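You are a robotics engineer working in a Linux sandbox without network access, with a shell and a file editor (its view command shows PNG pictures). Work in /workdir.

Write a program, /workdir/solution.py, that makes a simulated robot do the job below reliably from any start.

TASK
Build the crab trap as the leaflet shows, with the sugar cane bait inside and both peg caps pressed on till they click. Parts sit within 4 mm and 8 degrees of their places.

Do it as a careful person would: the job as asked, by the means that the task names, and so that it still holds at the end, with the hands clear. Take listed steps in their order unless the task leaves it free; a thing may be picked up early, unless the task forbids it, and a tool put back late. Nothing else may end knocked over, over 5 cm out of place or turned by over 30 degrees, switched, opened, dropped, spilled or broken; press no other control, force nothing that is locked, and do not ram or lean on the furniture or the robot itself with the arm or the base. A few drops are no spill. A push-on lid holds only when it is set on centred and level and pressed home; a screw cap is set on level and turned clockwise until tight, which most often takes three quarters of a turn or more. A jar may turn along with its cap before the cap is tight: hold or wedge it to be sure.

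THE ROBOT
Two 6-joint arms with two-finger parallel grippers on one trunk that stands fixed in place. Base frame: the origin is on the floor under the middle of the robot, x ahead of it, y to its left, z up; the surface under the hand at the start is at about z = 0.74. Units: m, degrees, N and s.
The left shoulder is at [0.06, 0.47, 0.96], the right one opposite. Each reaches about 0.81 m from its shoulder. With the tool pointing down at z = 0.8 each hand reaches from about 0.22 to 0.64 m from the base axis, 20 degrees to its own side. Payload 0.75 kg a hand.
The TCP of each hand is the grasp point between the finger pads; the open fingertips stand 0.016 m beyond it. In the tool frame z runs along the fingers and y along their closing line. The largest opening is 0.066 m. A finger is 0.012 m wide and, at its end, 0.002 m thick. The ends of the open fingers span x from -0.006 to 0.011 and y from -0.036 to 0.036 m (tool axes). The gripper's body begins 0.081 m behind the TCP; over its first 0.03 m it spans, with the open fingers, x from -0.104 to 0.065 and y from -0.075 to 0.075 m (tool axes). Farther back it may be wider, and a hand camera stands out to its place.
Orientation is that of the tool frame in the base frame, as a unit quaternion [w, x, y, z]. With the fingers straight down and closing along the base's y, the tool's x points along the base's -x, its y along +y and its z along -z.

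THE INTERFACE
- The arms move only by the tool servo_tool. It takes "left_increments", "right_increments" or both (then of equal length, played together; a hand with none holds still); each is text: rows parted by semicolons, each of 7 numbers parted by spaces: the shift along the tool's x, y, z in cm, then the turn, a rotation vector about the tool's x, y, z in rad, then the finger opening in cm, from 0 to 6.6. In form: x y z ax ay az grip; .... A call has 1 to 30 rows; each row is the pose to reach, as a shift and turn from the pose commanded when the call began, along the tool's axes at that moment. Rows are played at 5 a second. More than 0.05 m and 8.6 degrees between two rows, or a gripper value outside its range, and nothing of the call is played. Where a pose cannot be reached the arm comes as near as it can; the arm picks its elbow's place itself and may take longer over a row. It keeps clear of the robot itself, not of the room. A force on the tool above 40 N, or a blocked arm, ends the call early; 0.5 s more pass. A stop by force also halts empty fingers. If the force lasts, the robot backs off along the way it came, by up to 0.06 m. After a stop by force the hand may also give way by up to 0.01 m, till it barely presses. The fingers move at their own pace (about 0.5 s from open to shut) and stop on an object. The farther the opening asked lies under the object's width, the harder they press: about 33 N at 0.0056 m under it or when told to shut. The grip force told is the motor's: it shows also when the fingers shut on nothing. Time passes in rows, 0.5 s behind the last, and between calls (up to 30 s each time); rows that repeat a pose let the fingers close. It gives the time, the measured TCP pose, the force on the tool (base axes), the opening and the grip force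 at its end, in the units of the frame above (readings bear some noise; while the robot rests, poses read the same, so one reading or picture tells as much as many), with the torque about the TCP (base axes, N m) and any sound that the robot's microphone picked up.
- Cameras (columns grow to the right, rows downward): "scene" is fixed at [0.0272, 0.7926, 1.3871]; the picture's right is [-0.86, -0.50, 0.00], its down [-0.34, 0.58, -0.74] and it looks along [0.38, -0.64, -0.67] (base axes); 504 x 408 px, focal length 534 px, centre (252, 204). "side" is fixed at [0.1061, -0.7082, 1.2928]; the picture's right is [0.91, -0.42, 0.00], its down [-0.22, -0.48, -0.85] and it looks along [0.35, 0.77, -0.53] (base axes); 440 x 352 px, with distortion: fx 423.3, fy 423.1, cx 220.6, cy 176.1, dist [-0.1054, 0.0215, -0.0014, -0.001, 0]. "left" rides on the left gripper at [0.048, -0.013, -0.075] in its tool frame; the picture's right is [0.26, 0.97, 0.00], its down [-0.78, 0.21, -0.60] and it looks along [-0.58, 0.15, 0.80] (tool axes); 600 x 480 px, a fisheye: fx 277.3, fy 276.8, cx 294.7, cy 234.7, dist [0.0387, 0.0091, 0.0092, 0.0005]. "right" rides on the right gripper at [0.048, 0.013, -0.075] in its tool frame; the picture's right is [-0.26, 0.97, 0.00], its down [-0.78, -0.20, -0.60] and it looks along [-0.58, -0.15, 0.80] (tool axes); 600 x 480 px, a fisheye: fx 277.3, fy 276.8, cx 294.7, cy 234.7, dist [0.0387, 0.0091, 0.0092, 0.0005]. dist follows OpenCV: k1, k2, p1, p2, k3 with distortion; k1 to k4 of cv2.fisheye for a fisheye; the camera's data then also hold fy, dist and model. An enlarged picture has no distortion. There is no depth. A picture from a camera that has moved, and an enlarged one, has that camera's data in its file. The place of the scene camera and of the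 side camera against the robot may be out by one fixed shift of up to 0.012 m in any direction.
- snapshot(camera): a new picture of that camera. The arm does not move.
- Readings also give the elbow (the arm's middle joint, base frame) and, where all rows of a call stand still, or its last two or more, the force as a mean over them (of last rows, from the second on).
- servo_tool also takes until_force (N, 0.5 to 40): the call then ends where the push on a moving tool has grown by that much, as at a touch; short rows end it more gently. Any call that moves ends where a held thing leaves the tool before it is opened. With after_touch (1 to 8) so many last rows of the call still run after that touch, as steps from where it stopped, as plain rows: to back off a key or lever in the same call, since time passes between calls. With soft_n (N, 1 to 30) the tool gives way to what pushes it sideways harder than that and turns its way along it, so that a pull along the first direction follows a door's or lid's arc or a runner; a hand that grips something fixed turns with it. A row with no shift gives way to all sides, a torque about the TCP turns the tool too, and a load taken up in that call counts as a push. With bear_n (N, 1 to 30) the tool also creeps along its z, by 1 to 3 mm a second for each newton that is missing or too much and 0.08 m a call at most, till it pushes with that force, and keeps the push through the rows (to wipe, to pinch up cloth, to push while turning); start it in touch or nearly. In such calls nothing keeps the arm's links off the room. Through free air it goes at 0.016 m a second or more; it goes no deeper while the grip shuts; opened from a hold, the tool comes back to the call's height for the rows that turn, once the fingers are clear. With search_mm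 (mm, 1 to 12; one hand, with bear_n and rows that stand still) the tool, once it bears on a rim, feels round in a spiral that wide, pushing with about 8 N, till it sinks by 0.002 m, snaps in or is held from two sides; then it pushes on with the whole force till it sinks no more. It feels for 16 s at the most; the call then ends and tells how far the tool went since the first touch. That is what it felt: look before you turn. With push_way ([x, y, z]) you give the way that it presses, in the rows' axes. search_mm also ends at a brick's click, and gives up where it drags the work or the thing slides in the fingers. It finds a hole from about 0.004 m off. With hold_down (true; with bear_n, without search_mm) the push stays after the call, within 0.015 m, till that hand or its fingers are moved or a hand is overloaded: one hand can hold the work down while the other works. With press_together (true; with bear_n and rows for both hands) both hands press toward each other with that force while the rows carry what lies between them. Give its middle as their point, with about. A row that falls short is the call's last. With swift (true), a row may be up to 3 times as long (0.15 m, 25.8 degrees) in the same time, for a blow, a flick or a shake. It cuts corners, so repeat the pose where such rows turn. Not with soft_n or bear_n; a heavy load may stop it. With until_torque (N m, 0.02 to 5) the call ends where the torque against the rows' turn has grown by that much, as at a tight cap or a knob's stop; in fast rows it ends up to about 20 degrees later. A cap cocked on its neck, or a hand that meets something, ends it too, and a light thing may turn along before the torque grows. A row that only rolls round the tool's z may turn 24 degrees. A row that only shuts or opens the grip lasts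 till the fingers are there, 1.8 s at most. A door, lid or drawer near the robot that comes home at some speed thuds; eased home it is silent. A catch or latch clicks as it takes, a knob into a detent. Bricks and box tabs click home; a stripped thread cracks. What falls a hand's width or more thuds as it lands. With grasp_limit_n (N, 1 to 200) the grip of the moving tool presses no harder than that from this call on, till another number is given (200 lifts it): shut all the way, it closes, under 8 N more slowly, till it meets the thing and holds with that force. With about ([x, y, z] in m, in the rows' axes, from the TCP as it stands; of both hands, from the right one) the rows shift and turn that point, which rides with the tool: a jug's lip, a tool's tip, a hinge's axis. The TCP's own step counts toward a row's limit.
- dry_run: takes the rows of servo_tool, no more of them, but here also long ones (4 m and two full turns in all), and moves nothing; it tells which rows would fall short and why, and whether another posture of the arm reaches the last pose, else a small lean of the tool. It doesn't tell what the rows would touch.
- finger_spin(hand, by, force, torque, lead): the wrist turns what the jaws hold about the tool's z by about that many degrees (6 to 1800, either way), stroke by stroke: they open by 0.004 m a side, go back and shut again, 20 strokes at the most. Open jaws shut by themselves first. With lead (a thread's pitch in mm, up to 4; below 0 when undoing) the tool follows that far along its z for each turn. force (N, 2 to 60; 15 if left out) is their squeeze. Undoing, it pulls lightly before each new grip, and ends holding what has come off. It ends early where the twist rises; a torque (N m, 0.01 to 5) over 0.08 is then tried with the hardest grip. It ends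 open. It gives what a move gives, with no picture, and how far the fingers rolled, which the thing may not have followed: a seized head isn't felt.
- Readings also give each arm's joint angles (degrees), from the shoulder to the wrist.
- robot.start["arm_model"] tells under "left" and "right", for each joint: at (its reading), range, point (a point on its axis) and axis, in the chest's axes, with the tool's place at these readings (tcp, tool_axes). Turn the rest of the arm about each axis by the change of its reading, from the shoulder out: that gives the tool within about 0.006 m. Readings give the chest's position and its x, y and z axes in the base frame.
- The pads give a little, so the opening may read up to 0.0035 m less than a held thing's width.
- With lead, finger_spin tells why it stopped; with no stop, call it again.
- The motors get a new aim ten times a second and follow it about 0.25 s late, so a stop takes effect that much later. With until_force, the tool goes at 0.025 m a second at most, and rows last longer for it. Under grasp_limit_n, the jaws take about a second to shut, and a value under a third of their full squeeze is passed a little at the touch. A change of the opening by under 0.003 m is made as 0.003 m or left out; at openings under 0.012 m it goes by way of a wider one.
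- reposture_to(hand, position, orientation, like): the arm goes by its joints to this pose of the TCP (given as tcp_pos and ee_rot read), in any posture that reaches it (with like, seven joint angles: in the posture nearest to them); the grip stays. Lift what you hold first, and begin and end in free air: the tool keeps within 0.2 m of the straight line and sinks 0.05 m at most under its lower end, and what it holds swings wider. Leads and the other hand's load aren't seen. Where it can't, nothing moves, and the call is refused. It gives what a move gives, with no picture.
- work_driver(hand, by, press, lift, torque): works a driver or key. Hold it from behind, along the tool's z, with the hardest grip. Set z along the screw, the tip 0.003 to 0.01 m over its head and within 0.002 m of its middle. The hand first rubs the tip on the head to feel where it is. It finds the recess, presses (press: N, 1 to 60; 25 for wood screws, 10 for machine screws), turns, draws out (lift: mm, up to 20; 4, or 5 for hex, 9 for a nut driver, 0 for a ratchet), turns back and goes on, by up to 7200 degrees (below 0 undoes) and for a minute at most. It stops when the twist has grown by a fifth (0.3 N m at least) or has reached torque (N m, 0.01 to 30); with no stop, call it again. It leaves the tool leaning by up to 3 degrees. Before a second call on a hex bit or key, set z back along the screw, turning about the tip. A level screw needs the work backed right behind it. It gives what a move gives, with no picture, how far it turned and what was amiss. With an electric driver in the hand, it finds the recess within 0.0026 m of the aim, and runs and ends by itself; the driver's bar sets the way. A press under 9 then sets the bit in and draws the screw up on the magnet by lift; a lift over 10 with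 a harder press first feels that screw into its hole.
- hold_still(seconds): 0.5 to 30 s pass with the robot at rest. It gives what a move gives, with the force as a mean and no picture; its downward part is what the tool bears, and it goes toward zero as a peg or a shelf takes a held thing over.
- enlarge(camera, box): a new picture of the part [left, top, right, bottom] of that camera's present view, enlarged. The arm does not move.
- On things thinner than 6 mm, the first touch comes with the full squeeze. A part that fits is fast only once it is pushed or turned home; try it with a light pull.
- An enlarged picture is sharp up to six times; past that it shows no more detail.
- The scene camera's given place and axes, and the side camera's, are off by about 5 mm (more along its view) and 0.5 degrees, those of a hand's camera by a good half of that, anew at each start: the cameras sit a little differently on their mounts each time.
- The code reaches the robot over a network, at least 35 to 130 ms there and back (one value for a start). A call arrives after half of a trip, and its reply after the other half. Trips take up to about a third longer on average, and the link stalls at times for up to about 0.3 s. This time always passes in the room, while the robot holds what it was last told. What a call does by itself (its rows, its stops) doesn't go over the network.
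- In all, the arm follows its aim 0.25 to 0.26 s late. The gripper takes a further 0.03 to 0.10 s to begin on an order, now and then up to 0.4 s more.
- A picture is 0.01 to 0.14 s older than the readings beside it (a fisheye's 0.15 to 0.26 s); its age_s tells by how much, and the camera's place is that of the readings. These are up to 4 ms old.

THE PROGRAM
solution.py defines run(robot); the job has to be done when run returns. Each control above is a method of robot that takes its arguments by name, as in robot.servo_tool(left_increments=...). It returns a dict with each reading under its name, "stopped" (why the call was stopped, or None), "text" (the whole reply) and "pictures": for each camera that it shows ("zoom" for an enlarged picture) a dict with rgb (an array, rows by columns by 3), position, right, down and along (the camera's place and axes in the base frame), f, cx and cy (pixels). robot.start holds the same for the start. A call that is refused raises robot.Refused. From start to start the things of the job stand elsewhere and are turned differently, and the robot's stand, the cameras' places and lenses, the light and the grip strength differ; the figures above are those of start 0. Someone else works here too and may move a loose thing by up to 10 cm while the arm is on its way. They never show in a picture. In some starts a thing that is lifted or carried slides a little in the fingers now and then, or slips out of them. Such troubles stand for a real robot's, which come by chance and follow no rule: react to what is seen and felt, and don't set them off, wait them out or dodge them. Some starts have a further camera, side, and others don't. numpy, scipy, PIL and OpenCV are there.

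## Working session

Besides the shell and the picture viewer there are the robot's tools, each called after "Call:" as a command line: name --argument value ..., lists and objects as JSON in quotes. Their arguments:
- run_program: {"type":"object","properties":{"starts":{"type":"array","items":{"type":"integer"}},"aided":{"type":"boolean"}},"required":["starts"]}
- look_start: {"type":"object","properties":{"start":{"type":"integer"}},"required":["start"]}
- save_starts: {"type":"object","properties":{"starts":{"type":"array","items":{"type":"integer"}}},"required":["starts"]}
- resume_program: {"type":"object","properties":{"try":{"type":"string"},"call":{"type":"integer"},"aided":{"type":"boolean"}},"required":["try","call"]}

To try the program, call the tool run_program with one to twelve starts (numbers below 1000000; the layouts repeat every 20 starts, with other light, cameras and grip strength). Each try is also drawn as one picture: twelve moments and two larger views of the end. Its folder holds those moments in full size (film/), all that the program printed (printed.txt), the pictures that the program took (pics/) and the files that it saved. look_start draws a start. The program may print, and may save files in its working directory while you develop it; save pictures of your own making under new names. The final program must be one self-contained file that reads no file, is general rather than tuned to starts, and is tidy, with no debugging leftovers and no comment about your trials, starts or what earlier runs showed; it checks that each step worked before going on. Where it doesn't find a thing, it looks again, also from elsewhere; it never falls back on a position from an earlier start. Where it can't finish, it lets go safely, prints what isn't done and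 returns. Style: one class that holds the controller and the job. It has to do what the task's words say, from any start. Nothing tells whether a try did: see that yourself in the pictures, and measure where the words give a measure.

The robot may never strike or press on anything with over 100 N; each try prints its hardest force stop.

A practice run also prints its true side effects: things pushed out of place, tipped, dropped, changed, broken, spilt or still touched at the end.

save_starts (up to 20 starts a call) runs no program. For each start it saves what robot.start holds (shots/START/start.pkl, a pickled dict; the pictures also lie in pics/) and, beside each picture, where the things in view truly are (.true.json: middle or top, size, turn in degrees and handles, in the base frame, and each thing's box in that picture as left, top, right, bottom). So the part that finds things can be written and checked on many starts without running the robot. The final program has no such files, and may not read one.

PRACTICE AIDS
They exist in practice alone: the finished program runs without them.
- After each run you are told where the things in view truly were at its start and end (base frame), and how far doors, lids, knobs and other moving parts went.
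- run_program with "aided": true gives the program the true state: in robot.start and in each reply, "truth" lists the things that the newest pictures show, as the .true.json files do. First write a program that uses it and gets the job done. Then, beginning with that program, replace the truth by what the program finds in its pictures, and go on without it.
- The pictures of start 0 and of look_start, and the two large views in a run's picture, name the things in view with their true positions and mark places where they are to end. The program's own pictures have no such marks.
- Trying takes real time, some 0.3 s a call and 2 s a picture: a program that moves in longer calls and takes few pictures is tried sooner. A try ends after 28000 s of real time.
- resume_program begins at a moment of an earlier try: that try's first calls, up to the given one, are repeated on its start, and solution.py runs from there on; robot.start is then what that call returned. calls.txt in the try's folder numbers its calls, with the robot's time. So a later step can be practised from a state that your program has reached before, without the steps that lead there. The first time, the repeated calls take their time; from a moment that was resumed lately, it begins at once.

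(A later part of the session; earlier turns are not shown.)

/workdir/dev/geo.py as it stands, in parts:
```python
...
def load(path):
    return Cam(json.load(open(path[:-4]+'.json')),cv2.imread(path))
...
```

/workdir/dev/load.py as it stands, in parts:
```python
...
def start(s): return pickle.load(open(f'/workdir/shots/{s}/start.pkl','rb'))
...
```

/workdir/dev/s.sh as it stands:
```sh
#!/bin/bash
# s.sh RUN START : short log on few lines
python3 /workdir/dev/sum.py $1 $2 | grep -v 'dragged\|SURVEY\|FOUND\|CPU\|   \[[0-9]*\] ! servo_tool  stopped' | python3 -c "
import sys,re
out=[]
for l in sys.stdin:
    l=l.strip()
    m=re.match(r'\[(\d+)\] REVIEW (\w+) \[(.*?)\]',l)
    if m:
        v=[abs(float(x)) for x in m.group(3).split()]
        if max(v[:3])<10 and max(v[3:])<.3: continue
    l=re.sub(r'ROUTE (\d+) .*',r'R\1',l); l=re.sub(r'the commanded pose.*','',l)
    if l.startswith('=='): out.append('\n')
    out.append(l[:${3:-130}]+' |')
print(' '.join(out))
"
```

```bash
cd /workdir; L(){ grep -v '^$' runs/$1/printed.txt | sed 's/  */ /g' | awk -F'[][]' -v a=$2 -v b=$3 '$2>=a && $2<=b'; }; L 024_start73 262 300 | cut -c1-260; echo; L 024_start69 255 292 | cut -c1-260
```

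```text
[263] LOOK l trap 494 0.77/0.8/1 frame 109 0.77/0.6/0 
[263] PLACED roof [True, True] [-0.1 0.4 0.4 0 0.1 0.1] err [0.5 0.5 -0.6] 397s
[263] WAY cap left 4 grip [-3 0 20] [0 0 -1]
[265] LOOK l trap 201 0.60/0.9/3 frame 140 0.52/0.9/1 <cap 1.02/38 1.01/38> 
[267] LOOK l trap 97 0.72/1.0/4 frame 73 0.70/1.0/13 cap 48 0.68/1.0/3 (w 48 0.69/1) 
[268] took [-0.5 0.3 -0.2 0.1 -0.1 8.7]
[271] LOOK l trap 482 0.75/0.8/4 frame 135 0.67/0.8/3 cap 22 0.77/1.0/1 | slid [-0.2 -0.4 0.1] err [0 1.5 1.3]
[271] off [-1.4 -2.4 34.9 -0.2 0.4 -0.3]
[273] LOOK l trap 462 0.75/0.7/1 frame 131 0.69/0.8/1 cap 22 0.77/1.0/0 | slid [-0.1 -0.5 0.2] err [-0.2 1.7 1]
[273] off [0 0.5 21.1 0.2 0 -0.1]
[276] rub 1.7 [1.6 0] at [1.5 1 -0.1] F [-2 7 1]
[277] rub 0.4 [-1.6 0.6] at [-0.9 0.4 -0.4] F [3 -12 -2]
[278] rub -0.9 [1.4 -1.2] at [1.3 -0.6 -1.9] F [5 -16 -1]
[279] rub -2.2 [-1 1.8] at [-0.5 1 -1.8] F [-2 3 0]
[280] rub -3.5 [0.4 -2.1] at [-0.2 -1.1 -3] F [-1 2 3]
[281] rub -4.8 [0.4 2.3] at [0.4 0.4 -4.9] F [4 -12 3]
[282] rub -6.1 [-1.2 -2.1] at [-0.1 -0.8 -5.7] F [-1 3 3]
[283] LOOK l trap 395 0.76/0.6/0 frame 140 0.71/0.6/1 cap 22 0.77/1.0/0 | slid [-0.1 -0.6 1] err [-0.1 0.9 1.7]
[283] off [-0.2 -0.7 7.5 0.5 0.3 0]
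[285] press 6 bend [0.1 0.6 0.4 0.2 0.1 0] moved [0 -0.1 0.2 0 -0.3 0] F [0 -3 8] [0.5 -0.2 -0.3]
[286] press 12 bend [0.2 1.3 0.7 0.3 0.2 0] moved [0 0.3 0.1 0 0.2 0.1] F [-2 2 9] [0.2 1.9 -3.3]
[287] press 18 bend [0.2 1.9 1.1 0.5 0.3 0] moved [0 0.2 0.2 0 0.2 0.2] F [-2 2 15] [0.3 2 -3.4]
[288] press 24 bend [0.3 2.5 1.4 0.6 0.4 0] moved [-0.1 0.3 0.1 0.4 0.2 0] F [-4 5 19] [0.4 2 -3.4]
[289] press 30 bend [0.4 3.2 1.8 0.8 0.5 0] moved [-0.1 0.3 0.1 0.4 0.2 0] F [-3 3 25] [0.4 2 -3.4]
[290] ! servo_tool snap 
[290] press 36 bend [0.5 3.8 2.1 0.9 0.6 0] moved [-0.1 0.3 0.1 0.4 0.2 0] F [-2 0 30] [0.5 2.1 -3.5]
[292] ! servo_tool stopped in row 23 (left hand): the force on the tool passed its limit at 55 N (the readings are from after the stop); the commanded pose is now the measured one
[294] ! servo_tool stopped in row 9 (left hand): the held thing left the tool; the commanded pose is now the measured one

[256] LOOK r trap 551 0.71/0.9/0 frame 182 0.75/0.9/0 
[256] PLACED cap [True, True] [-0.2 -0.1 0 0 0 0] err [0.8 0.2 0.2] 358s
[256] WAY cap left 4 grip [1 1 21] [0.18 0.18 -0.97]
[259] LOOK l <cap 1.01/42 1.01/42> 
[261] LOOK l cap 49 0.57/0.9/14 (w 49 0.71/1) 
[262] took [-1.1 0.3 -0.1 -1.1 -0.3 -3.9]
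[265] LOOK l trap 225 0.74/1.0/3 frame 15 0.78/1.0/1 cap 21 0.76/0.9/13 | slid [-1.3 -2.1 -0.1] err [1.1 -0.8 -0.1]
[265] off [-1.9 2.8 41.4 -0.1 0.6 0.3]
[267] LOOK l trap 229 0.74/1.0/1 frame 10 0.81/1.0/0 cap 21 0.78/0.9/1 | slid [-1.2 -2.4 -0.1] err [0.8 -1 -0.1]
[267] off [0.8 -0.7 24.4 -0.2 0 -0.1]
[271] rub 1.8 [1.6 0] at [1.8 -0.8 -0.1] F [4 -5 5]
[272] rub 0.5 [-1.6 0.6] at [-1.9 0.7 2.1] F [-11 14 -1]
[273] rub -0.8 [1.4 -1.2] at [0.6 0 -2.9] F [3 -5 0]
[274] rub -2.1 [-1 1.8] at [-0.1 0.5 -2.2] F [1 -1 -2]
[275] rub -3.4 [0.4 -2.1] at [0.1 -0.4 -2.4] F [0 1 -2]
[276] rub -4.7 [0.4 2.3] at [-0.7 0.2 -2.4] F [11 -13 0]
[277] rub -5.9 [-1.2 -2.1] at [-0.8 -0.3 -2.7] F [3 -2 3]
[278] rub -6.2 [2 1.7] at [0.7 0.1 -6.3] F [1 -2 0]
[279] LOOK l trap 199 0.72/1.0/2 cap 21 0.71/0.9/0 | slid [-1.1 -2.4 -0.1] err [0.9 -0.6 -0.2]
[279] off [0.3 0.6 6.4 0.3 -0.3 -0.1]
[282] press 6 bend [-0.1 0.7 0.4 -0.1 0.5 0] moved [0 0.1 -0.2 0 0.4 -0.1] F [-4 4 8] [-0.3 0.1 1.1]
[283] press 12 bend [-0.1 1.5 0.9 -0.1 0.9 0] moved [0 0.2 -0.3 0 0.5 -0.1] F [-1 2 11] [-0.2 0.2 0.7]
[284] ! servo_tool snap 
[284] press 18 bend [-0.2 2.2 1.3 -0.2 1.4 0] moved [0 0.5 -0.9 0 1 -0.1] F [-3 4 15] [0 -0.1 0.5]
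[286] LOOK l trap 194 0.72/1.0/1 cap 21 0.72/0.9/0 | slid [-1 -2.5 0.2] err [0.6 -1.4 0.5]
[286] off [0.1 0.3 0.8 -0.1 -0.6 0.2]
[287] ! servo_tool pop 
[290] LOOK l trap 223 0.76/1.0/1 
[290] PLACED cap [True, True] [-0.7 0.2 0.2 0 -0.1 0] err [0.3 1.8 1.1] 400s
[290] WAY door right 7 grip [2 0 108] [-0.57 0 -0.82]
```

```bash
cd /workdir; cat > dev/L.sh <<'E'
#!/bin/bash
# L.sh RUN START A B : raw log lines of calls A..B
grep -v '^$' /workdir/runs/$1_start$2/printed.txt | sed 's/  */ /g' | awk -F'[][]' -v a=$3 -v b=$4 '$2>=a && $2<=b' | cut -c1-${5:-200}
E
chmod +x dev/L.sh; dev/L.sh 024 66 264 335
```

```text
[264] LOOK r trap 537 0.77/0.5/0 frame 205 0.78/0.5/1 
[264] PLACED grille [True, True] [-0.6 -0.4 0.1 0.1 0.1 0.1] err [0.7 0.1 0.4] 333s
[264] WAY roof left 2 grip [2 0 29] [0.17 0 -0.98]
[267] LOOK l <roof 0.98/361 0.98/361> 
[269] LOOK l 
[271] took [0.1 0.4 -0.1 -0.2 -0.1 0.3]
[275] LOOK l roof 275 0.77/1.0/2 | slid [0.2 -0.5 0] err [0.3 -1.5 -0.1]
[275] off [0.2 -0.8 48.9 0.2 -0.1 -0.2]
[277] LOOK l trap 32 0.72/1.0/1 frame 32 0.70/1.0/1 roof 274 0.78/1.0/0 | slid [0.2 -0.5 0] err [0 0 -0.9]
[277] off [-0.7 -0.3 30.7 -0.2 0.3 -0.4]
[282] rub 1.2 [1.8 0] at [-0.6 0 -1.8] F [-7 15 -1]
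[283] rub -0.1 [-1.8 0.7] at [-1.1 -0.4 -3.4] F [10 -21 -3]
[284] rub -1.4 [1.6 -1.4] at [0.1 -0.4 -4.1] F [10 -17 -1]
[285] rub -2.7 [-1.1 2] at [-1.6 0.2 -2.5] F [-7 13 -4]
[286] rub -4.0 [0.4 -2.4] at [-0.5 0 -3.4] F [-4 8 -1]
[287] rub -5.3 [0.5 2.6] at [-1.3 0.1 -9.9] F [2 -6 1]
[288] LOOK l trap 62 0.72/1.0/4 frame 61 0.72/1.0/4 roof 270 0.78/0.9/1 | slid [0.1 -0.4 1] err [1.8 -1.8 -1.2]
[288] off [-2.6 1.7 13.1 0.3 1.2 -1.1]
[291] LOOK l trap 42 0.67/1.0/1 (w 40 0.75/2) frame 42 0.67/1.0/2 roof 269 0.78/0.9/0 | slid [0.1 -0.4 0.9] err [2.5 -2.1 -0.4]
[291] off [-1.1 -1 26.2 -0.2 0.5 -0.2]
[296] rub -1.0 [1.8 0] at [-1.1 0.8 -0.2] F [8 -13 2]
[297] rub -2.3 [-1.8 0.7] at [-1.9 1.1 -1] F [0 0 3]
[298] rub -3.6 [1.6 -1.4] at [-0.4 -1 -3.4] F [3 -2 3]
[299] rub -4.9 [-1.1 2] at [-1.7 1 -6.5] F [3 -4 2]
[300] LOOK l trap 60 0.72/1.0/3 frame 60 0.72/1.0/2 roof 263 0.78/0.9/6 | slid [-0.1 -0.4 4.9] err [3.8 -2.6 -1.1]
[300] off [-4.4 1.8 15.9 0.1 4.4 -1.1]
[303] LOOK l trap 49 0.73/1.0/1 frame 49 0.73/1.0/1 roof 263 0.78/1.0/3 | slid [-0.1 -0.4 4.8] err [4.5 -3.1 -1]
[303] off [-4.3 1.2 23.8 -0.3 0.9 -0.4]
[308] rub 1.7 [1.8 0] at [-2.1 2.3 1.2] F [1 1 4]
[309] rub 0.4 [-1.8 0.7] at [-4.2 0.8 1] F [-6 13 -1]
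[310] rub -0.9 [1.6 -1.4] at [-1.4 1.6 -0.9] F [0 3 4]
[311] rub -2.2 [-1.1 2] at [-1.8 2.3 -1.6] F [5 -7 1]
[312] rub -3.5 [0.4 -2.4] at [-2 2.3 -2.4] F [6 -8 3]
[313] rub -4.8 [0.5 2.6] at [-1.6 3.2 -6.2] F [2 -2 7]
[314] LOOK l trap 56 0.77/1.0/2 frame 57 0.77/1.0/1 roof 257 0.79/0.9/13 | slid [-0.3 -0.4 8.7] err [3.9 -4.1 -1.8]
[314] off [-4.4 4.6 16.6 0.1 4 -1]
[317] LOOK l trap 44 0.76/1.0/1 frame 39 0.76/1.0/0 roof 253 0.76/0.9/21 (w 254 0.76/1) | slid [-0.5 -0.4 10.4] err [4.9 -4.6 -0.8]
[317] off [-5.2 2.1 25.7 0.1 2.9 -0.6]
[322] rub -0.6 [1.8 0] at [-3 1.8 -0.3] F [8 -7 4]
[323] rub -1.9 [-1.8 0.7] at [-3.2 1.8 -0.3] F [-5 12 4]
[324] rub -3.2 [1.6 -1.4] at [-3.1 1.9 -0.7] F [-5 14 4]
[325] rub -4.2 [-1.1 2] at [-3 2.2 -1.1] F [0 4 6]
[326] rub -4.6 [0.4 -2.4] at [-2.8 2 -2.4] F [2 1 9]
[327] rub -5.9 [0.5 2.6] at [-2.9 2.2 -2.4] F [-7 16 5]
[328] rub -5.9 [-1.4 -2.4] at [-2.9 2 -3.4] F [2 -1 6]
[329] rub -6.9 [2.2 1.9] at [-2.7 2.4 -3.8] F [-5 11 6]
[330] rub -7.3 [-2.9 -1.1] at [-3.3 1.5 -6.3] F [1 1 2]
[331] LOOK l trap 56 0.74/1.0/1 frame 57 0.74/1.0/1 roof 249 0.78/1.0/12 | slid [-0.8 -0.1 14.6] err [4.1 -5.2 -0.8]
[331] off [-6 1.9 15.7 -0.1 4.8 -1.1]
[333] TROUBLE the roof does not go in
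```

```bash
cd /workdir; cat dev/mont.py; python3 dev/mont.py /tmp/m.png 2 800 runs/024_start66/look_0275.jpg runs/024_start66/look_0277.jpg runs/024_start66/look_0288.jpg runs/024_start66/look_0331.jpg
```

```text
import sys,cv2,numpy as np
def mont(ims,out,cols=3,w=600,h=None,labels=None):
    o=[]
    for i,im in enumerate(ims):
        if isinstance(im,str): im=cv2.imread(im)
        hh=h or w
        s=min(w/im.shape[1],hh/im.shape[0]); im=cv2.resize(im,None,fx=s,fy=s,interpolation=cv2.INTER_AREA if s<1 else cv2.INTER_CUBIC) if abs(s-1)>1e-6 else im
        c=np.zeros((hh,w,3),np.uint8); c[:min(hh,im.shape[0]),:min(w,im.shape[1])]=im[:hh,:w]
        if labels: cv2.putText(c,str(labels[i]),(4,18),0,0.6,(0,0,0),3); cv2.putText(c,str(labels[i]),(4,18),0,0.6,(0,255,255),1)
        o.append(c)
    while len(o)%cols: o.append(np.zeros_like(o[0]))
    cv2.imwrite(out,np.vstack([np.hstack(o[i:i+cols]) for i in range(0,len(o),cols)]))
if __name__=='__main__':
    import os
    mont(sys.argv[4:],sys.argv[1],int(sys.argv[2]),int(sys.argv[3]),labels=[os.path.basename(f)[:-4] for f in sys.argv[4:]])
```

View /tmp/m.png

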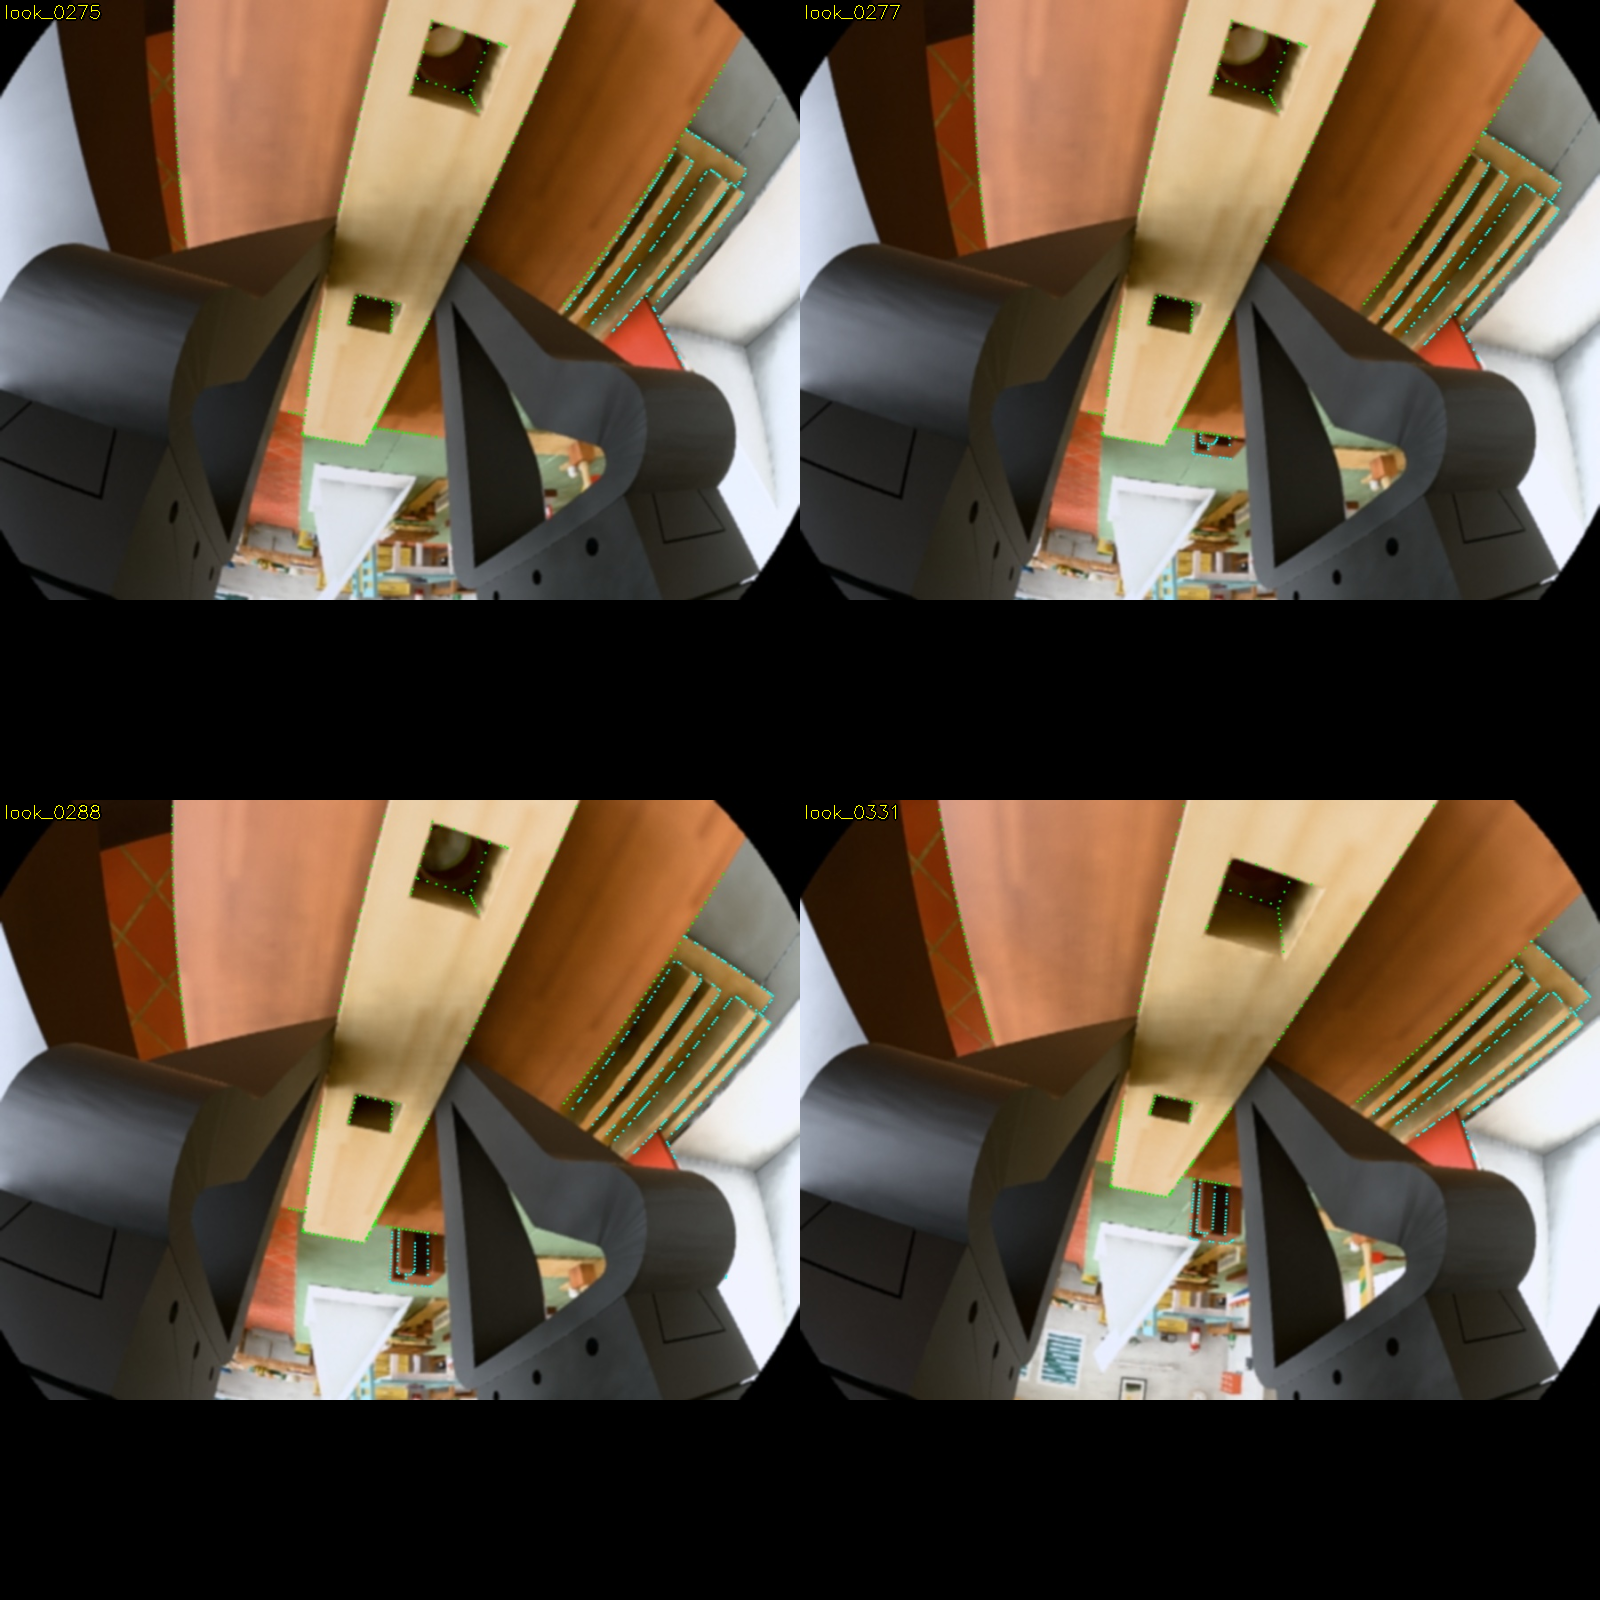

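```bash
cd /workdir; dev/s.sh 024 72; dev/s.sh 024 64 100
```

```text
 == 024_start72 | [15] REVIEW rest [1.4 1 0 0 0 -3.1] 1.06 | 15 bait l1 took [-0.4 0 0.4 0.2 0 -3.5] r7 ok | [41] R8 | 59 board r2 r8 r7 ok | 100 board r2 r4 r6 ok | [141] R3 | {146 trap 712 0.57/0.5/2} | [154] R1 | 154 grille r2 {159 trap 94 0.59/0.7/1} r7 r6 ok | 193 roof l2 r7 r6 r7 r7 | [259] TROUBLE the roof does not go in | {264 trap 605 0.40/0.9/3!!} {269 trap 34 0.58/1.0/1} r6 slid[-0.6 -0.2 13.8] ok | 285 cap l4 {287 trap 155 0.53/1.0/3} r7 snap p6 slid[3.1 -0.1 2.6] ok | 313 cap l5 {323 trap 479 0.59/0.6/2} r8 {335 trap 494 0.57/0.5/1} p6 snap p12 {340 trap 512 0.56/0.7/4} slid[-6.1 0.4 2.6] ok | 344 door r5 r5 ok | 374 rest l1 r7 ok | 401 lever l3 r16 r16 r16 r15 | [508] TROUBLE the lever does not go in | r9 r15 r16 r16 | [588] TROUBLE the lever does not go home | r16 r6 {634 trap 746 0.53/1.0/47!!} slid[0.1 -0.5 -33.1] ok(False, True) [0.1 -2.7 0 0.2 -5.2 0.1] err [0.6 0.4 4.5] | 634 stick l1 {638 trap 89 0.46/1.0/1!!} r7 r7 ok | The crab trap is built. |

 == 024_start64 | 24 bait l2 took [-0.8 0.4 -0.1 0 -0.1 4] r6 r18 r18 | [88] TROUBLE the bait does not go home | [93] REVIEW frame [0.3 0.2 0 0 0 3.1] 0.90 | [96] TROUBLE the left arm was stopped: row 2 (row 2: joint 6 at its end (1 is at the shoulder); shor | [105] TROUBLE the left arm was stopped: row 2 (row 2: joint 6 at its end (1 is at the shoulder); sho | [106] TROUBLE the left arm was stopped: row 2 (row 2: joint 6 at its end (1 is at the shoulder); sho | 115 bait l1 r8 ok | [143] R15 | [145] REVIEW board [5.2 23.8 0 0 0 0] 0.99 | 166 board r2 r6 r6 r7 ok | 218 board r3 r5 r5 ok | 253 grille r1 r7 r7 ok | 293 roof l2 r6 r6 r6 r7 | [354] TROUBLE the roof does not go in | r6 r5 r7 r7 | [417] TROUBLE the roof does not go in | r5 slid[-1.5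 0.5 23.6] ok | 443 cap l4 {449 trap 74 0.57/1.0/3} took [0 -1.1 -0.7 0.1 -0.1 10.6] r7 p6 snap p12 ok | 477 cap l4 {481 trap 53 0.59/0.6/8} r7 p6 snap p12 ok | 505 door r7 r7 ok | 539 rest l4 | [543] TROUBLE the left arm was stopped: row 5 (row 5: the arm would meet the robot's body; short by  | 545 rest l5 | [549] TROUBLE the left arm was stopped: row 4 (row 4: the arm would meet the robot's body; short by  | 551 rest l6 | [555] TROUBLE the left arm was stopped: row 5 (row 5: the arm would meet the robot's body; short by  | 557 rest l8 | [561] TROUBLE the left arm was stopped: row 4 (row 4: the arm would meet the robot's body; short by  | 563 rest l9 | [567] TROUBLE the left arm was stopped: row 6 (row 6: the arm would meet the robot's body; short by  | 569 rest l11 | [573] TROUBLE the left arm was stopped: row 4 (row 4: the arm would meet the robot's body; short by  | [575] ASIDE rest left [248.6 -117.3] 18.30 | [579] TROUBLE the left arm was stopped: row 5 (row 5: the arm would meet the robot's body; short by  | [581] ASIDE rest left [248.6 -117.4] 18.51 | [585] TROUBLE the left arm was stopped: row 5 (row 5: the arm would meet the robot's body; short by  | Stopped, because the left arm was stopped: row 5 (row 5: the arm would meet the robot's body; short  |
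```

```bash
cd /workdir; dev/L.sh 024 72 193 285 | grep -v ' rub'; echo; dev/L.sh 024 72 401 440; echo;  dev/L.sh 024 72 440 634 | grep -v ' rub' | cut -c1-170
```

```text
[193] LOOK r trap 927 0.70/0.7/2 frame 490 0.67/0.7/2 
[193] PLACED grille [True, True] [0.1 0.8 0.1 0.1 0.4 0] err [0.3 0.2 0.4] 283s
[193] WAY roof left 2 grip [3 0 28] [0 0 -1]
[196] LOOK l trap 120 0.62/1.0/4 frame 63 0.69/1.0/2 <roof 0.99/394 0.99/394> 
[198] LOOK l trap 78 0.62/1.0/1 frame 59 0.73/1.0/1 board 20 0.34/1.0/1!! 
[199] took [-0.2 -0.1 0 0.1 0 0]
[202] LOOK l roof 300 0.76/1.0/0 | slid [-0.3 -0.2 0.1] err [0.7 1.5 -1.5]
[202] off [1.2 -0.9 47.3 0.4 0.1 -0.2]
[204] LOOK l trap 33 0.65/1.0/0 (w 34 0.72/2) frame 33 0.64/1.0/0 roof 301 0.77/1.0/0 | slid [-0.3 -0.2 0.1] err [0.8 1.7 -1.9]
[204] off [0 -0.4 31.7 0 0.1 -0.3]
[213] LOOK l trap 56 0.68/1.0/2 frame 58 0.66/1.0/3 roof 292 0.77/1.0/7 | slid [-0.4 -0.2 1.5] err [2.2 0.2 -2.7]
[213] off [-2.5 0 18.5 -0.3 1.6 -0.3]
[216] LOOK l trap 40 0.65/1.0/2 (w 39 0.71/3) frame 40 0.63/1.0/2 roof 292 0.77/1.0/1 | slid [-0.4 -0.2 1.6] err [2.5 0.1 -1.6]
[216] off [-1.8 1.6 27.4 0.5 0.3 -0.8]
[227] LOOK l trap 57 0.69/1.0/3 frame 59 0.71/1.0/3 roof 287 0.75/1.0/22 (w 287 0.76/4) | slid [-0.3 -0.2 4.6] err [5.3 -2.1 -1.9]
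[227] off [-4.7 1.9 17.8 0.3 3 -1.5]
[230] LOOK l trap 38 0.66/1.0/1 (w 41 0.68/2) frame 41 0.63/1.0/3 roof 287 0.75/0.9/3 | slid [-0.2 -0.2 4.6] err [4.9 -2.2 -1.1]
[230] off [-4.2 -1 27.9 0.6 0.3 -1]
[242] LOOK l trap 59 0.72/1.0/1 frame 59 0.73/1.0/1 roof 278 0.77/1.0/8 | slid [-0.4 -0.2 8.6] err [5.4 -4.1 -2.4]
[242] off [-5.5 0 17.3 -0.1 4.6 -1.2]
[245] LOOK l trap 45 0.65/1.0/1 (w 45 0.70/2) frame 45 0.65/1.0/0 roof 278 0.76/1.0/2 | slid [-0.4 -0.2 8.9] err [5.5 -4.5 -1.1]
[245] off [-6.6 -0.7 26.9 0.5 0.9 -0.9]
[257] LOOK l trap 52 0.70/1.0/0 frame 56 0.69/1.0/0 roof 269 0.75/1.0/11 | slid [-0.5 -0.1 13.3] err [5.9 -6.2 -1.5]
[257] off [-6.6 -1.9 16.4 0 4.9 -0.8]
[259] TROUBLE the roof does not go in
[264] LOOK r trap 605 0.40/0.9/3!! (w 580 0.72/2) frame 283 0.67/1.0/1 
[267] LOOK l trap 10 0.72/1.0/0 frame 10 0.72/1.0/0 roof 269 0.73/1.0/0 | slid [-0.5 -0.1 13.4] err [0.5 -1.3 -0.9]
[267] off [-2.2 -0.7 42.7 0.5 0.7 -0.1]
[269] LOOK l trap 34 0.58/1.0/1 (w 35 0.65/1) frame 35 0.61/1.0/2 roof 269 0.75/1.0/0 door 14 0.41/0.2/0!! | slid [-0.5 -0.2 13.4] err [0.9 -0.7 -1.6]
[269] off [-1.8 -0.2 29.4 0.3 0.6 -0.1]
[278] LOOK l trap 53 0.68/1.0/1 frame 52 0.69/1.0/1 roof 269 0.75/1.0/0 | slid [-0.6 -0.2 13.7] err [1.9 -1 -1.5]
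[278] off [-1.9 1.3 17.3 0.3 0.4 -0.3]
[281] LOOK l trap 81 0.72/1.0/2 frame 82 0.71/1.0/1 roof 267 0.77/1.0/2 | slid [-0.6 -0.2 13.8] err [3.2 -1.6 -1.3]
[281] off [-3 1.1 1.1 0.2 0.2 -1.2]
[285] LOOK l trap 524 0.75/0.8/10 frame 108 0.69/0.8/0 
[285] PLACED roof [True, True] [-0.1 0 0.8 0 0.2 -0.4] err [0.1 0.2 -1] 390s
[285] WAY cap left 4 grip [-3 -1 20] [0 0 -1]

[401] LOOK l trap 477 0.75/1.0/9 
[401] PLACED rest [True, True] [0.8 -0.8 -0.3 0.2 0.1 -0.2] err [0.3 0.1 -0.4] 546s
[401] WAY lever left 3 grip [5 0 19] [0 0 -1]
[403] LOOK l <lever 1.02/232 1.02/232> 
[405] LOOK l 
[410] took [1.9 0.5 -0.1 -0.2 0.2 0]
[414] LOOK l trap 346 0.72/1.0/2 frame 88 0.63/1.0/2 lever 143 0.63/0.4/7 (w 143 0.65/7) | slid [-1.3 -0.1 -0.6] err [-0.4 1.2 1.2]
[414] off [-1 2.5 40.3 -0.2 1 0]
[416] LOOK l trap 354 0.73/1.0/0 frame 99 0.63/1.0/2 lever 145 0.64/0.4/2 (w 144 0.65/3) | slid [-1.7 0.1 -0.6] err [0 0.9 1.7]
[416] off [2.8 -1.4 30.9 -0.6 -0.2 0]
[421] rub 1.7 [0 1] at [0.9 1.6 2.4] F [1 1 -1]
[422] rub 0.4 [0 -1] at [0.1 -0.8 1.9] F [-4 5 1]
[423] rub -0.9 [0 1] at [1.1 0.1 -0.5] F [4 -5 3]
[424] rub -2.2 [0 -1] at [0.3 -1.8 -0.8] F [4 -6 3]
[425] rub -3.5 [0.8 1] at [0.2 -1 -1] F [-2 3 3]
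[426] rub -4.5 [0.8 -1] at [0.7 -1.2 -1.1] F [-2 3 3]
[427] rub -4.6 [-0.8 1] at [0.7 -1.2 -1.5] F [7 -11 6]
[428] rub -5.0 [-0.8 -1] at [0.6 -1.3 -1.4] F [6 -8 5]
[429] rub -4.9 [1.5 1] at [1.6 -1.4 -2] F [2 -7 6]
[430] rub -5.5 [1.5 -1] at [2 -1.5 -3.3] F [5 -9 8]
[431] rub -6.8 [-1.5 1] at [0.1 -0.3 -2.9] F [-2 3 3]
[432] rub -6.4 [-1.5 -1] at [0.9 -0.5 -3.2] F [6 -8 10]
[433] rub -6.7 [1 1] at [0.8 -0.3 -3.3] F [1 0 6]
[434] rub -6.8 [1 -1] at [1.5 -0.7 -3.5] F [5 -6 10]
[435] rub -7.0 [-1 1] at [0.5 -0.8 -3.2] F [0 0 5]
[436] rub -6.7 [-1 -1] at [0 -0.7 -3] F [-4 6 2]
[437] LOOK l trap 361 0.70/1.0/2 frame 110 0.67/0.9/1 lever 145 0.65/0.4/5 (w 147 0.68/7) cap 19 0.48/0.4/0!! | slid [-2 0.2 -3] err [0.2 0.9 1.3]
[437] off [0.4 -2 14.2 -0.6 2.3 -0.1]
[440] LOOK l trap 394 0.72/0.9/5 frame 97 0.61/1.0/8 lever 146 0.66/0.4/3 (w 147 0.68/3) | slid [-2.1 0.5 -3] err [-0.5 0.8 1.4]
[440] off [3.1 -0.3 27.1 -0.5 0 0.1]

[440] LOOK l trap 394 0.72/0.9/5 frame 97 0.61/1.0/8 lever 146 0.66/0.4/3 (w 147 0.68/3) | slid [-2.1 0.5 -3] err [-0.5 0.8 1.4]
[440] off [3.1 -0.3 27.1 -0.5 0 0.1]
[461] LOOK l trap 353 0.72/1.0/1 frame 117 0.61/1.0/2 lever 148 0.70/0.4/4 | slid [-2.3 0.5 -6.2] err [1.2 1 2.1]
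[461] off [0.5 -2.9 13.4 -0.6 2.7 -0.4]
[464] LOOK l trap 399 0.74/1.0/7 frame 99 0.50/1.0/2 lever 147 0.69/0.4/2 | slid [-2.4 0.7 -5.9] err [0.1 0.3 2.5]
[464] off [2.5 0.1 27.1 -0.2 -0.3 0.1]
[485] LOOK l trap 347 0.73/1.0/3 frame 111 0.67/1.0/1 lever 155 0.71/0.5/3 cap 19 0.49/0.5/0!! | slid [-2.6 0.7 -8.9] err [1.5 1.4 2.4]
[485] off [0.1 -2.2 13.2 -0.3 2.8 -0.1]
[488] LOOK l trap 346 0.73/1.0/3 frame 101 0.60/1.0/6 lever 155 0.70/0.5/1 | slid [-2.6 0.7 -9.1] err [0.8 0.7 3]
[488] off [3.1 -2 27.5 -0.2 -0.2 -0.2]
[506] LOOK l trap 370 0.73/1.0/1 frame 125 0.68/1.0/2 lever 158 0.70/0.5/14 | slid [-2.5 0.5 -12.3] err [1.5 0.8 2.6]
[506] off [1.2 -2.4 12.9 -0.6 2.7 -0.5]
[508] TROUBLE the lever does not go in
[513] LOOK r trap 559 0.75/1.0/4 frame 108 0.67/1.0/3 stick 20 0.46/0.8/0!! 
[516] LOOK l trap 346 0.74/1.0/1 frame 104 0.66/1.0/1 lever 159 0.72/0.5/1 | slid [-2.5 0.5 -12.3] err [1.6 1.5 3.5]
[516] off [-0.3 -0.3 38.1 0 0 -0.2]
[518] LOOK l trap 352 0.73/1.0/0 frame 104 0.65/1.0/1 lever 158 0.73/0.5/1 | slid [-2.5 0.6 -12.3] err [1.6 1.6 3]
[518] off [1 -1.2 28.5 -0.4 -0.3 0]
[529] LOOK l trap 377 0.73/1.0/1 frame 126 0.64/1.0/2 lever 165 0.71/0.6/4 | slid [-2.4 0.4 -15.4] err [1.5 1.5 3]
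[529] off [1 -2.1 12.5 -0.1 2.7 0]
[532] LOOK l trap 365 0.74/1.0/4 frame 108 0.47/1.0/8!! lever 168 0.72/0.6/16 (w 167 0.73/0) | slid [-2.4 0.5 -16.7] err [-0.1 0.5 2.2]
[532] off [2.7 -1 27.4 -0.2 1.6 0.2]
[549] LOOK l trap 368 0.73/1.0/1 frame 121 0.71/1.0/2 lever 178 0.72/0.6/7 | slid [-2 0.2 -21.1] err [0.6 2 3.2]
[549] off [-0.4 -2.1 11.4 -0.3 4.5 -0.1]
[552] LOOK l trap 368 0.73/1.0/2 frame 117 0.67/1.0/2 lever 174 0.70/0.8/27 (w 172 0.72/3) | slid [-1.7 -0.4 -30.9] err [2.5 1.3 4.1]
[552] off [-0.6 -1.9 7.5 -0.8 9.1 0.1]
[570] LOOK l trap 385 0.66/1.0/3 (w 382 0.67/3) frame 144 0.62/1.0/4 lever 169 0.72/0.9/10 | slid [-0.9 -0.5 -35.4] err [2.5 0.8 4.7]
[570] off [3.3 -2.6 10.9 -0.7 3.5 -0.1]
[588] LOOK l trap 380 0.73/1.0/1 frame 151 0.68/1.0/3 lever 167 0.75/1.0/5 | slid [-0.1 -0.5 -36] err [1.2 0.6 3.8]
[588] off [5.2 -3.6 14.7 -0.7 -0.8 -0.6]
[588] TROUBLE the lever does not go home
[593] LOOK r trap 557 0.76/1.0/3 frame 109 0.68/1.0/2 
[596] LOOK l trap 352 0.75/1.0/1 frame 125 0.70/1.0/2 lever 171 0.75/1.0/1 | slid [-0.1 -0.5 -36.1] err [1 1.1 3.5]
[596] off [0.9 -2.8 38 0.1 0.4 -0.2]
[598] LOOK l trap 362 0.73/1.0/1 frame 142 0.67/1.0/1 lever 171 0.77/1.0/1 | slid [0 -0.5 -36.2] err [0.6 0.8 3.4]
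[598] off [1.4 -2.5 27.1 -0.3 -0.1 -0.3]
[616] LOOK l trap 378 0.73/1.0/0 frame 150 0.67/1.0/1 lever 168 0.77/1.0/0 | slid [0 -0.5 -36.7] err [0.5 0.9 3.5]
[616] off [1.4 -2.7 14.1 -0.4 0.4 -0.2]
[619] LOOK l trap 349 0.73/1.0/1 frame 129 0.64/1.0/8 lever 166 0.78/1.0/0 | slid [-0.1 -0.4 -36.6] err [0.7 0.8 4.3]
[619] off [-0.2 -0.8 25.2 0.1 0.2 0.1]
[627] LOOK l trap 382 0.72/1.0/1 frame 152 0.66/1.0/2 lever 168 0.77/1.0/0 | slid [0 -0.5 -36.5] err [0.6 0.2 3.5]
[627] off [0.6 -3.1 12 -0.3 0 -0.2]
[630] LOOK l trap 378 0.71/1.0/2 frame 160 0.64/1.0/2 lever 155 0.72/0.9/6 | slid [0.1 -0.5 -33.1] err [0.6 1 3.7]
[630] off [3 -3.6 2.9 -0.5 -3.8 0]
[634] LOOK l trap 746 0.53/1.0/47!! (w 741 0.53/1) frame 114 0.65/1.0/2 lever 266 0.62/0.9/16 (w 252 0.73/9) 
[634] PLACED lever [False, True] [0.1 -2.7 0 0.2 -5.2 0.1] err [0.6 0.4 4.5] 787s
[634] WAY stick left 1 grip [0 3 116] [0 0 -1]
```

```bash
cd /workdir; python3 - <<'E'
import pickle,numpy as np
np.set_printoptions(suppress=True,precision=2,linewidth=200)
for s in range(20):
    d=pickle.load(open(f'shots/{s}/start.pkl','rb'))['pictures']
    print(s,*[f"{c} {np.array(d[c]['position'])} {np.array(d[c]['along'])} f{d[c]['f']:.0f} {d[c]['rgb'].shape[:2]} {d[c].get('model','')}|" for c in ('scene','side') if c in d])
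E
ls runs/024_start66 | grep -v 'look_\|step_\|trouble_'; ls runs/024_start66/film; python3 dev/mont.py /tmp/m.png 3 500 shots/{1,4,6,9,12,15}/pics/000_scene.png
```

```text
0 scene [0.03 0.79 1.39] [ 0.38 -0.64 -0.67] f534 (408, 504) | side [ 0.11 -0.71  1.29] [ 0.35  0.77 -0.53] f423 (352, 440) radial|
1 scene [0.88 0.38 1.56] [-0.51 -0.35 -0.78] f424 (408, 504) | side [0.   0.85 1.24] [ 0.43 -0.78 -0.45] f389 (352, 440) radial|
2 scene [0.34 0.72 1.51] [ 0.15 -0.69 -0.71] f384 (408, 504) | side [0.06 1.19 1.27] [ 0.36 -0.88 -0.31] f423 (352, 440) radial|
3 scene [-0.18 -0.43  1.48] [ 0.54  0.55 -0.63] f431 (408, 504) | side [0.18 1.06 1.15] [ 0.2  -0.9  -0.38] f351 (352, 440) radial|
4 scene [0.84 0.38 1.56] [-0.52 -0.33 -0.79] f432 (408, 504) | side [-0.35 -0.51  1.15] [ 0.73  0.63 -0.25] f350 (352, 440) radial|
5 scene [0.16 0.79 1.36] [ 0.23 -0.78 -0.58] f393 (408, 504) | side [ 0.27 -0.82  1.19] [ 0.13  0.92 -0.37] f402 (352, 440) radial|
6 scene [-0.06 -0.48  1.9 ] [ 0.37  0.49 -0.79] f560 (408, 504) | side [-0.14  1.65  1.47] [ 0.36 -0.86 -0.36] f423 (352, 440) radial|
7 scene [0.19 0.78 1.36] [ 0.29 -0.78 -0.55] f430 (408, 504) | side [-0.02  1.57  1.31] [ 0.25 -0.93 -0.26] f423 (352, 440) radial|
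8 scene [-0.02 -0.47  1.9 ] [ 0.35  0.49 -0.8 ] f560 (408, 504) | side [0.08 1.35 1.1 ] [ 0.3  -0.94 -0.19] f423 (352, 440) radial|
9 scene [ 0.79 -0.49  1.48] [-0.47  0.56 -0.68] f436 (408, 504) | side [0.09 0.88 1.17] [ 0.38 -0.83 -0.4 ] f399 (352, 440) radial|
10 scene [0.13 0.71 1.38] [ 0.22 -0.79 -0.58] f417 (408, 504) | side [ 0.15 -1.27  1.19] [ 0.13  0.96 -0.24] f423 (352, 440) radial|
11 scene [0.14 0.81 1.39] [ 0.2  -0.77 -0.61] f440 (408, 504) | side [ 0.15 -0.79  1.08] [ 0.23  0.95 -0.22] f423 (352, 440) radial|
12 scene [ 0.79 -0.1   1.64] [-0.54  0.18 -0.82] f418 (408, 504) | side [-0.3  -0.54  1.24] [ 0.67  0.65 -0.36] f363 (352, 440) radial|
13 scene [1.   0.09 1.94] [-0.55 -0.05 -0.84] f560 (408, 504) | side [-0.34 -0.53  1.24] [ 0.71  0.61 -0.35] f349 (352, 440) radial|
14 scene [0.86 0.31 1.58] [-0.5  -0.32 -0.8 ] f434 (408, 504) | side [-0.01  0.82  1.14] [ 0.46 -0.82 -0.35] f395 (352, 440) radial|
15 scene [0.16 0.8  1.54] [ 0.37 -0.61 -0.7 ] f398 (408, 504) | side [-0.17  1.62  1.48] [ 0.41 -0.84 -0.35] f423 (352, 440) radial|
16 scene [-0.02 -0.6   1.95] [ 0.34  0.47 -0.81] f560 (408, 504) | side [ 0.13 -0.82  1.19] [ 0.34  0.88 -0.34] f405 (352, 440) radial|
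17 scene [0.19 0.89 1.41] [ 0.24 -0.74 -0.63] f370 (408, 504) | side [ 0.21 -0.69  1.26] [ 0.2   0.86 -0.47] f404 (352, 440) radial|
18 scene [0.25 0.63 1.64] [ 0.25 -0.5  -0.83] f346 (408, 504) | side [0.19 0.96 1.05] [ 0.29 -0.93 -0.24] f378 (352, 440) radial|
19 scene [-0.23 -0.41  1.44] [ 0.6   0.55 -0.59] f436 (408, 504) | side [0.13 0.94 1.28] [ 0.21 -0.84 -0.5 ] f330 (352, 440) radial|
calls.pkl
calls.txt
film
film.png
fits.pkl
looks.pkl
pics
printed.txt
solution.py
00_0s.png
01_44s.png
02_80s.png
03_109s.png
04_156s.png
05_219s.png
06_302s.png
07_418s.png
08_580s.png
09_686s.png
10_802s.png
11_899s.png
```

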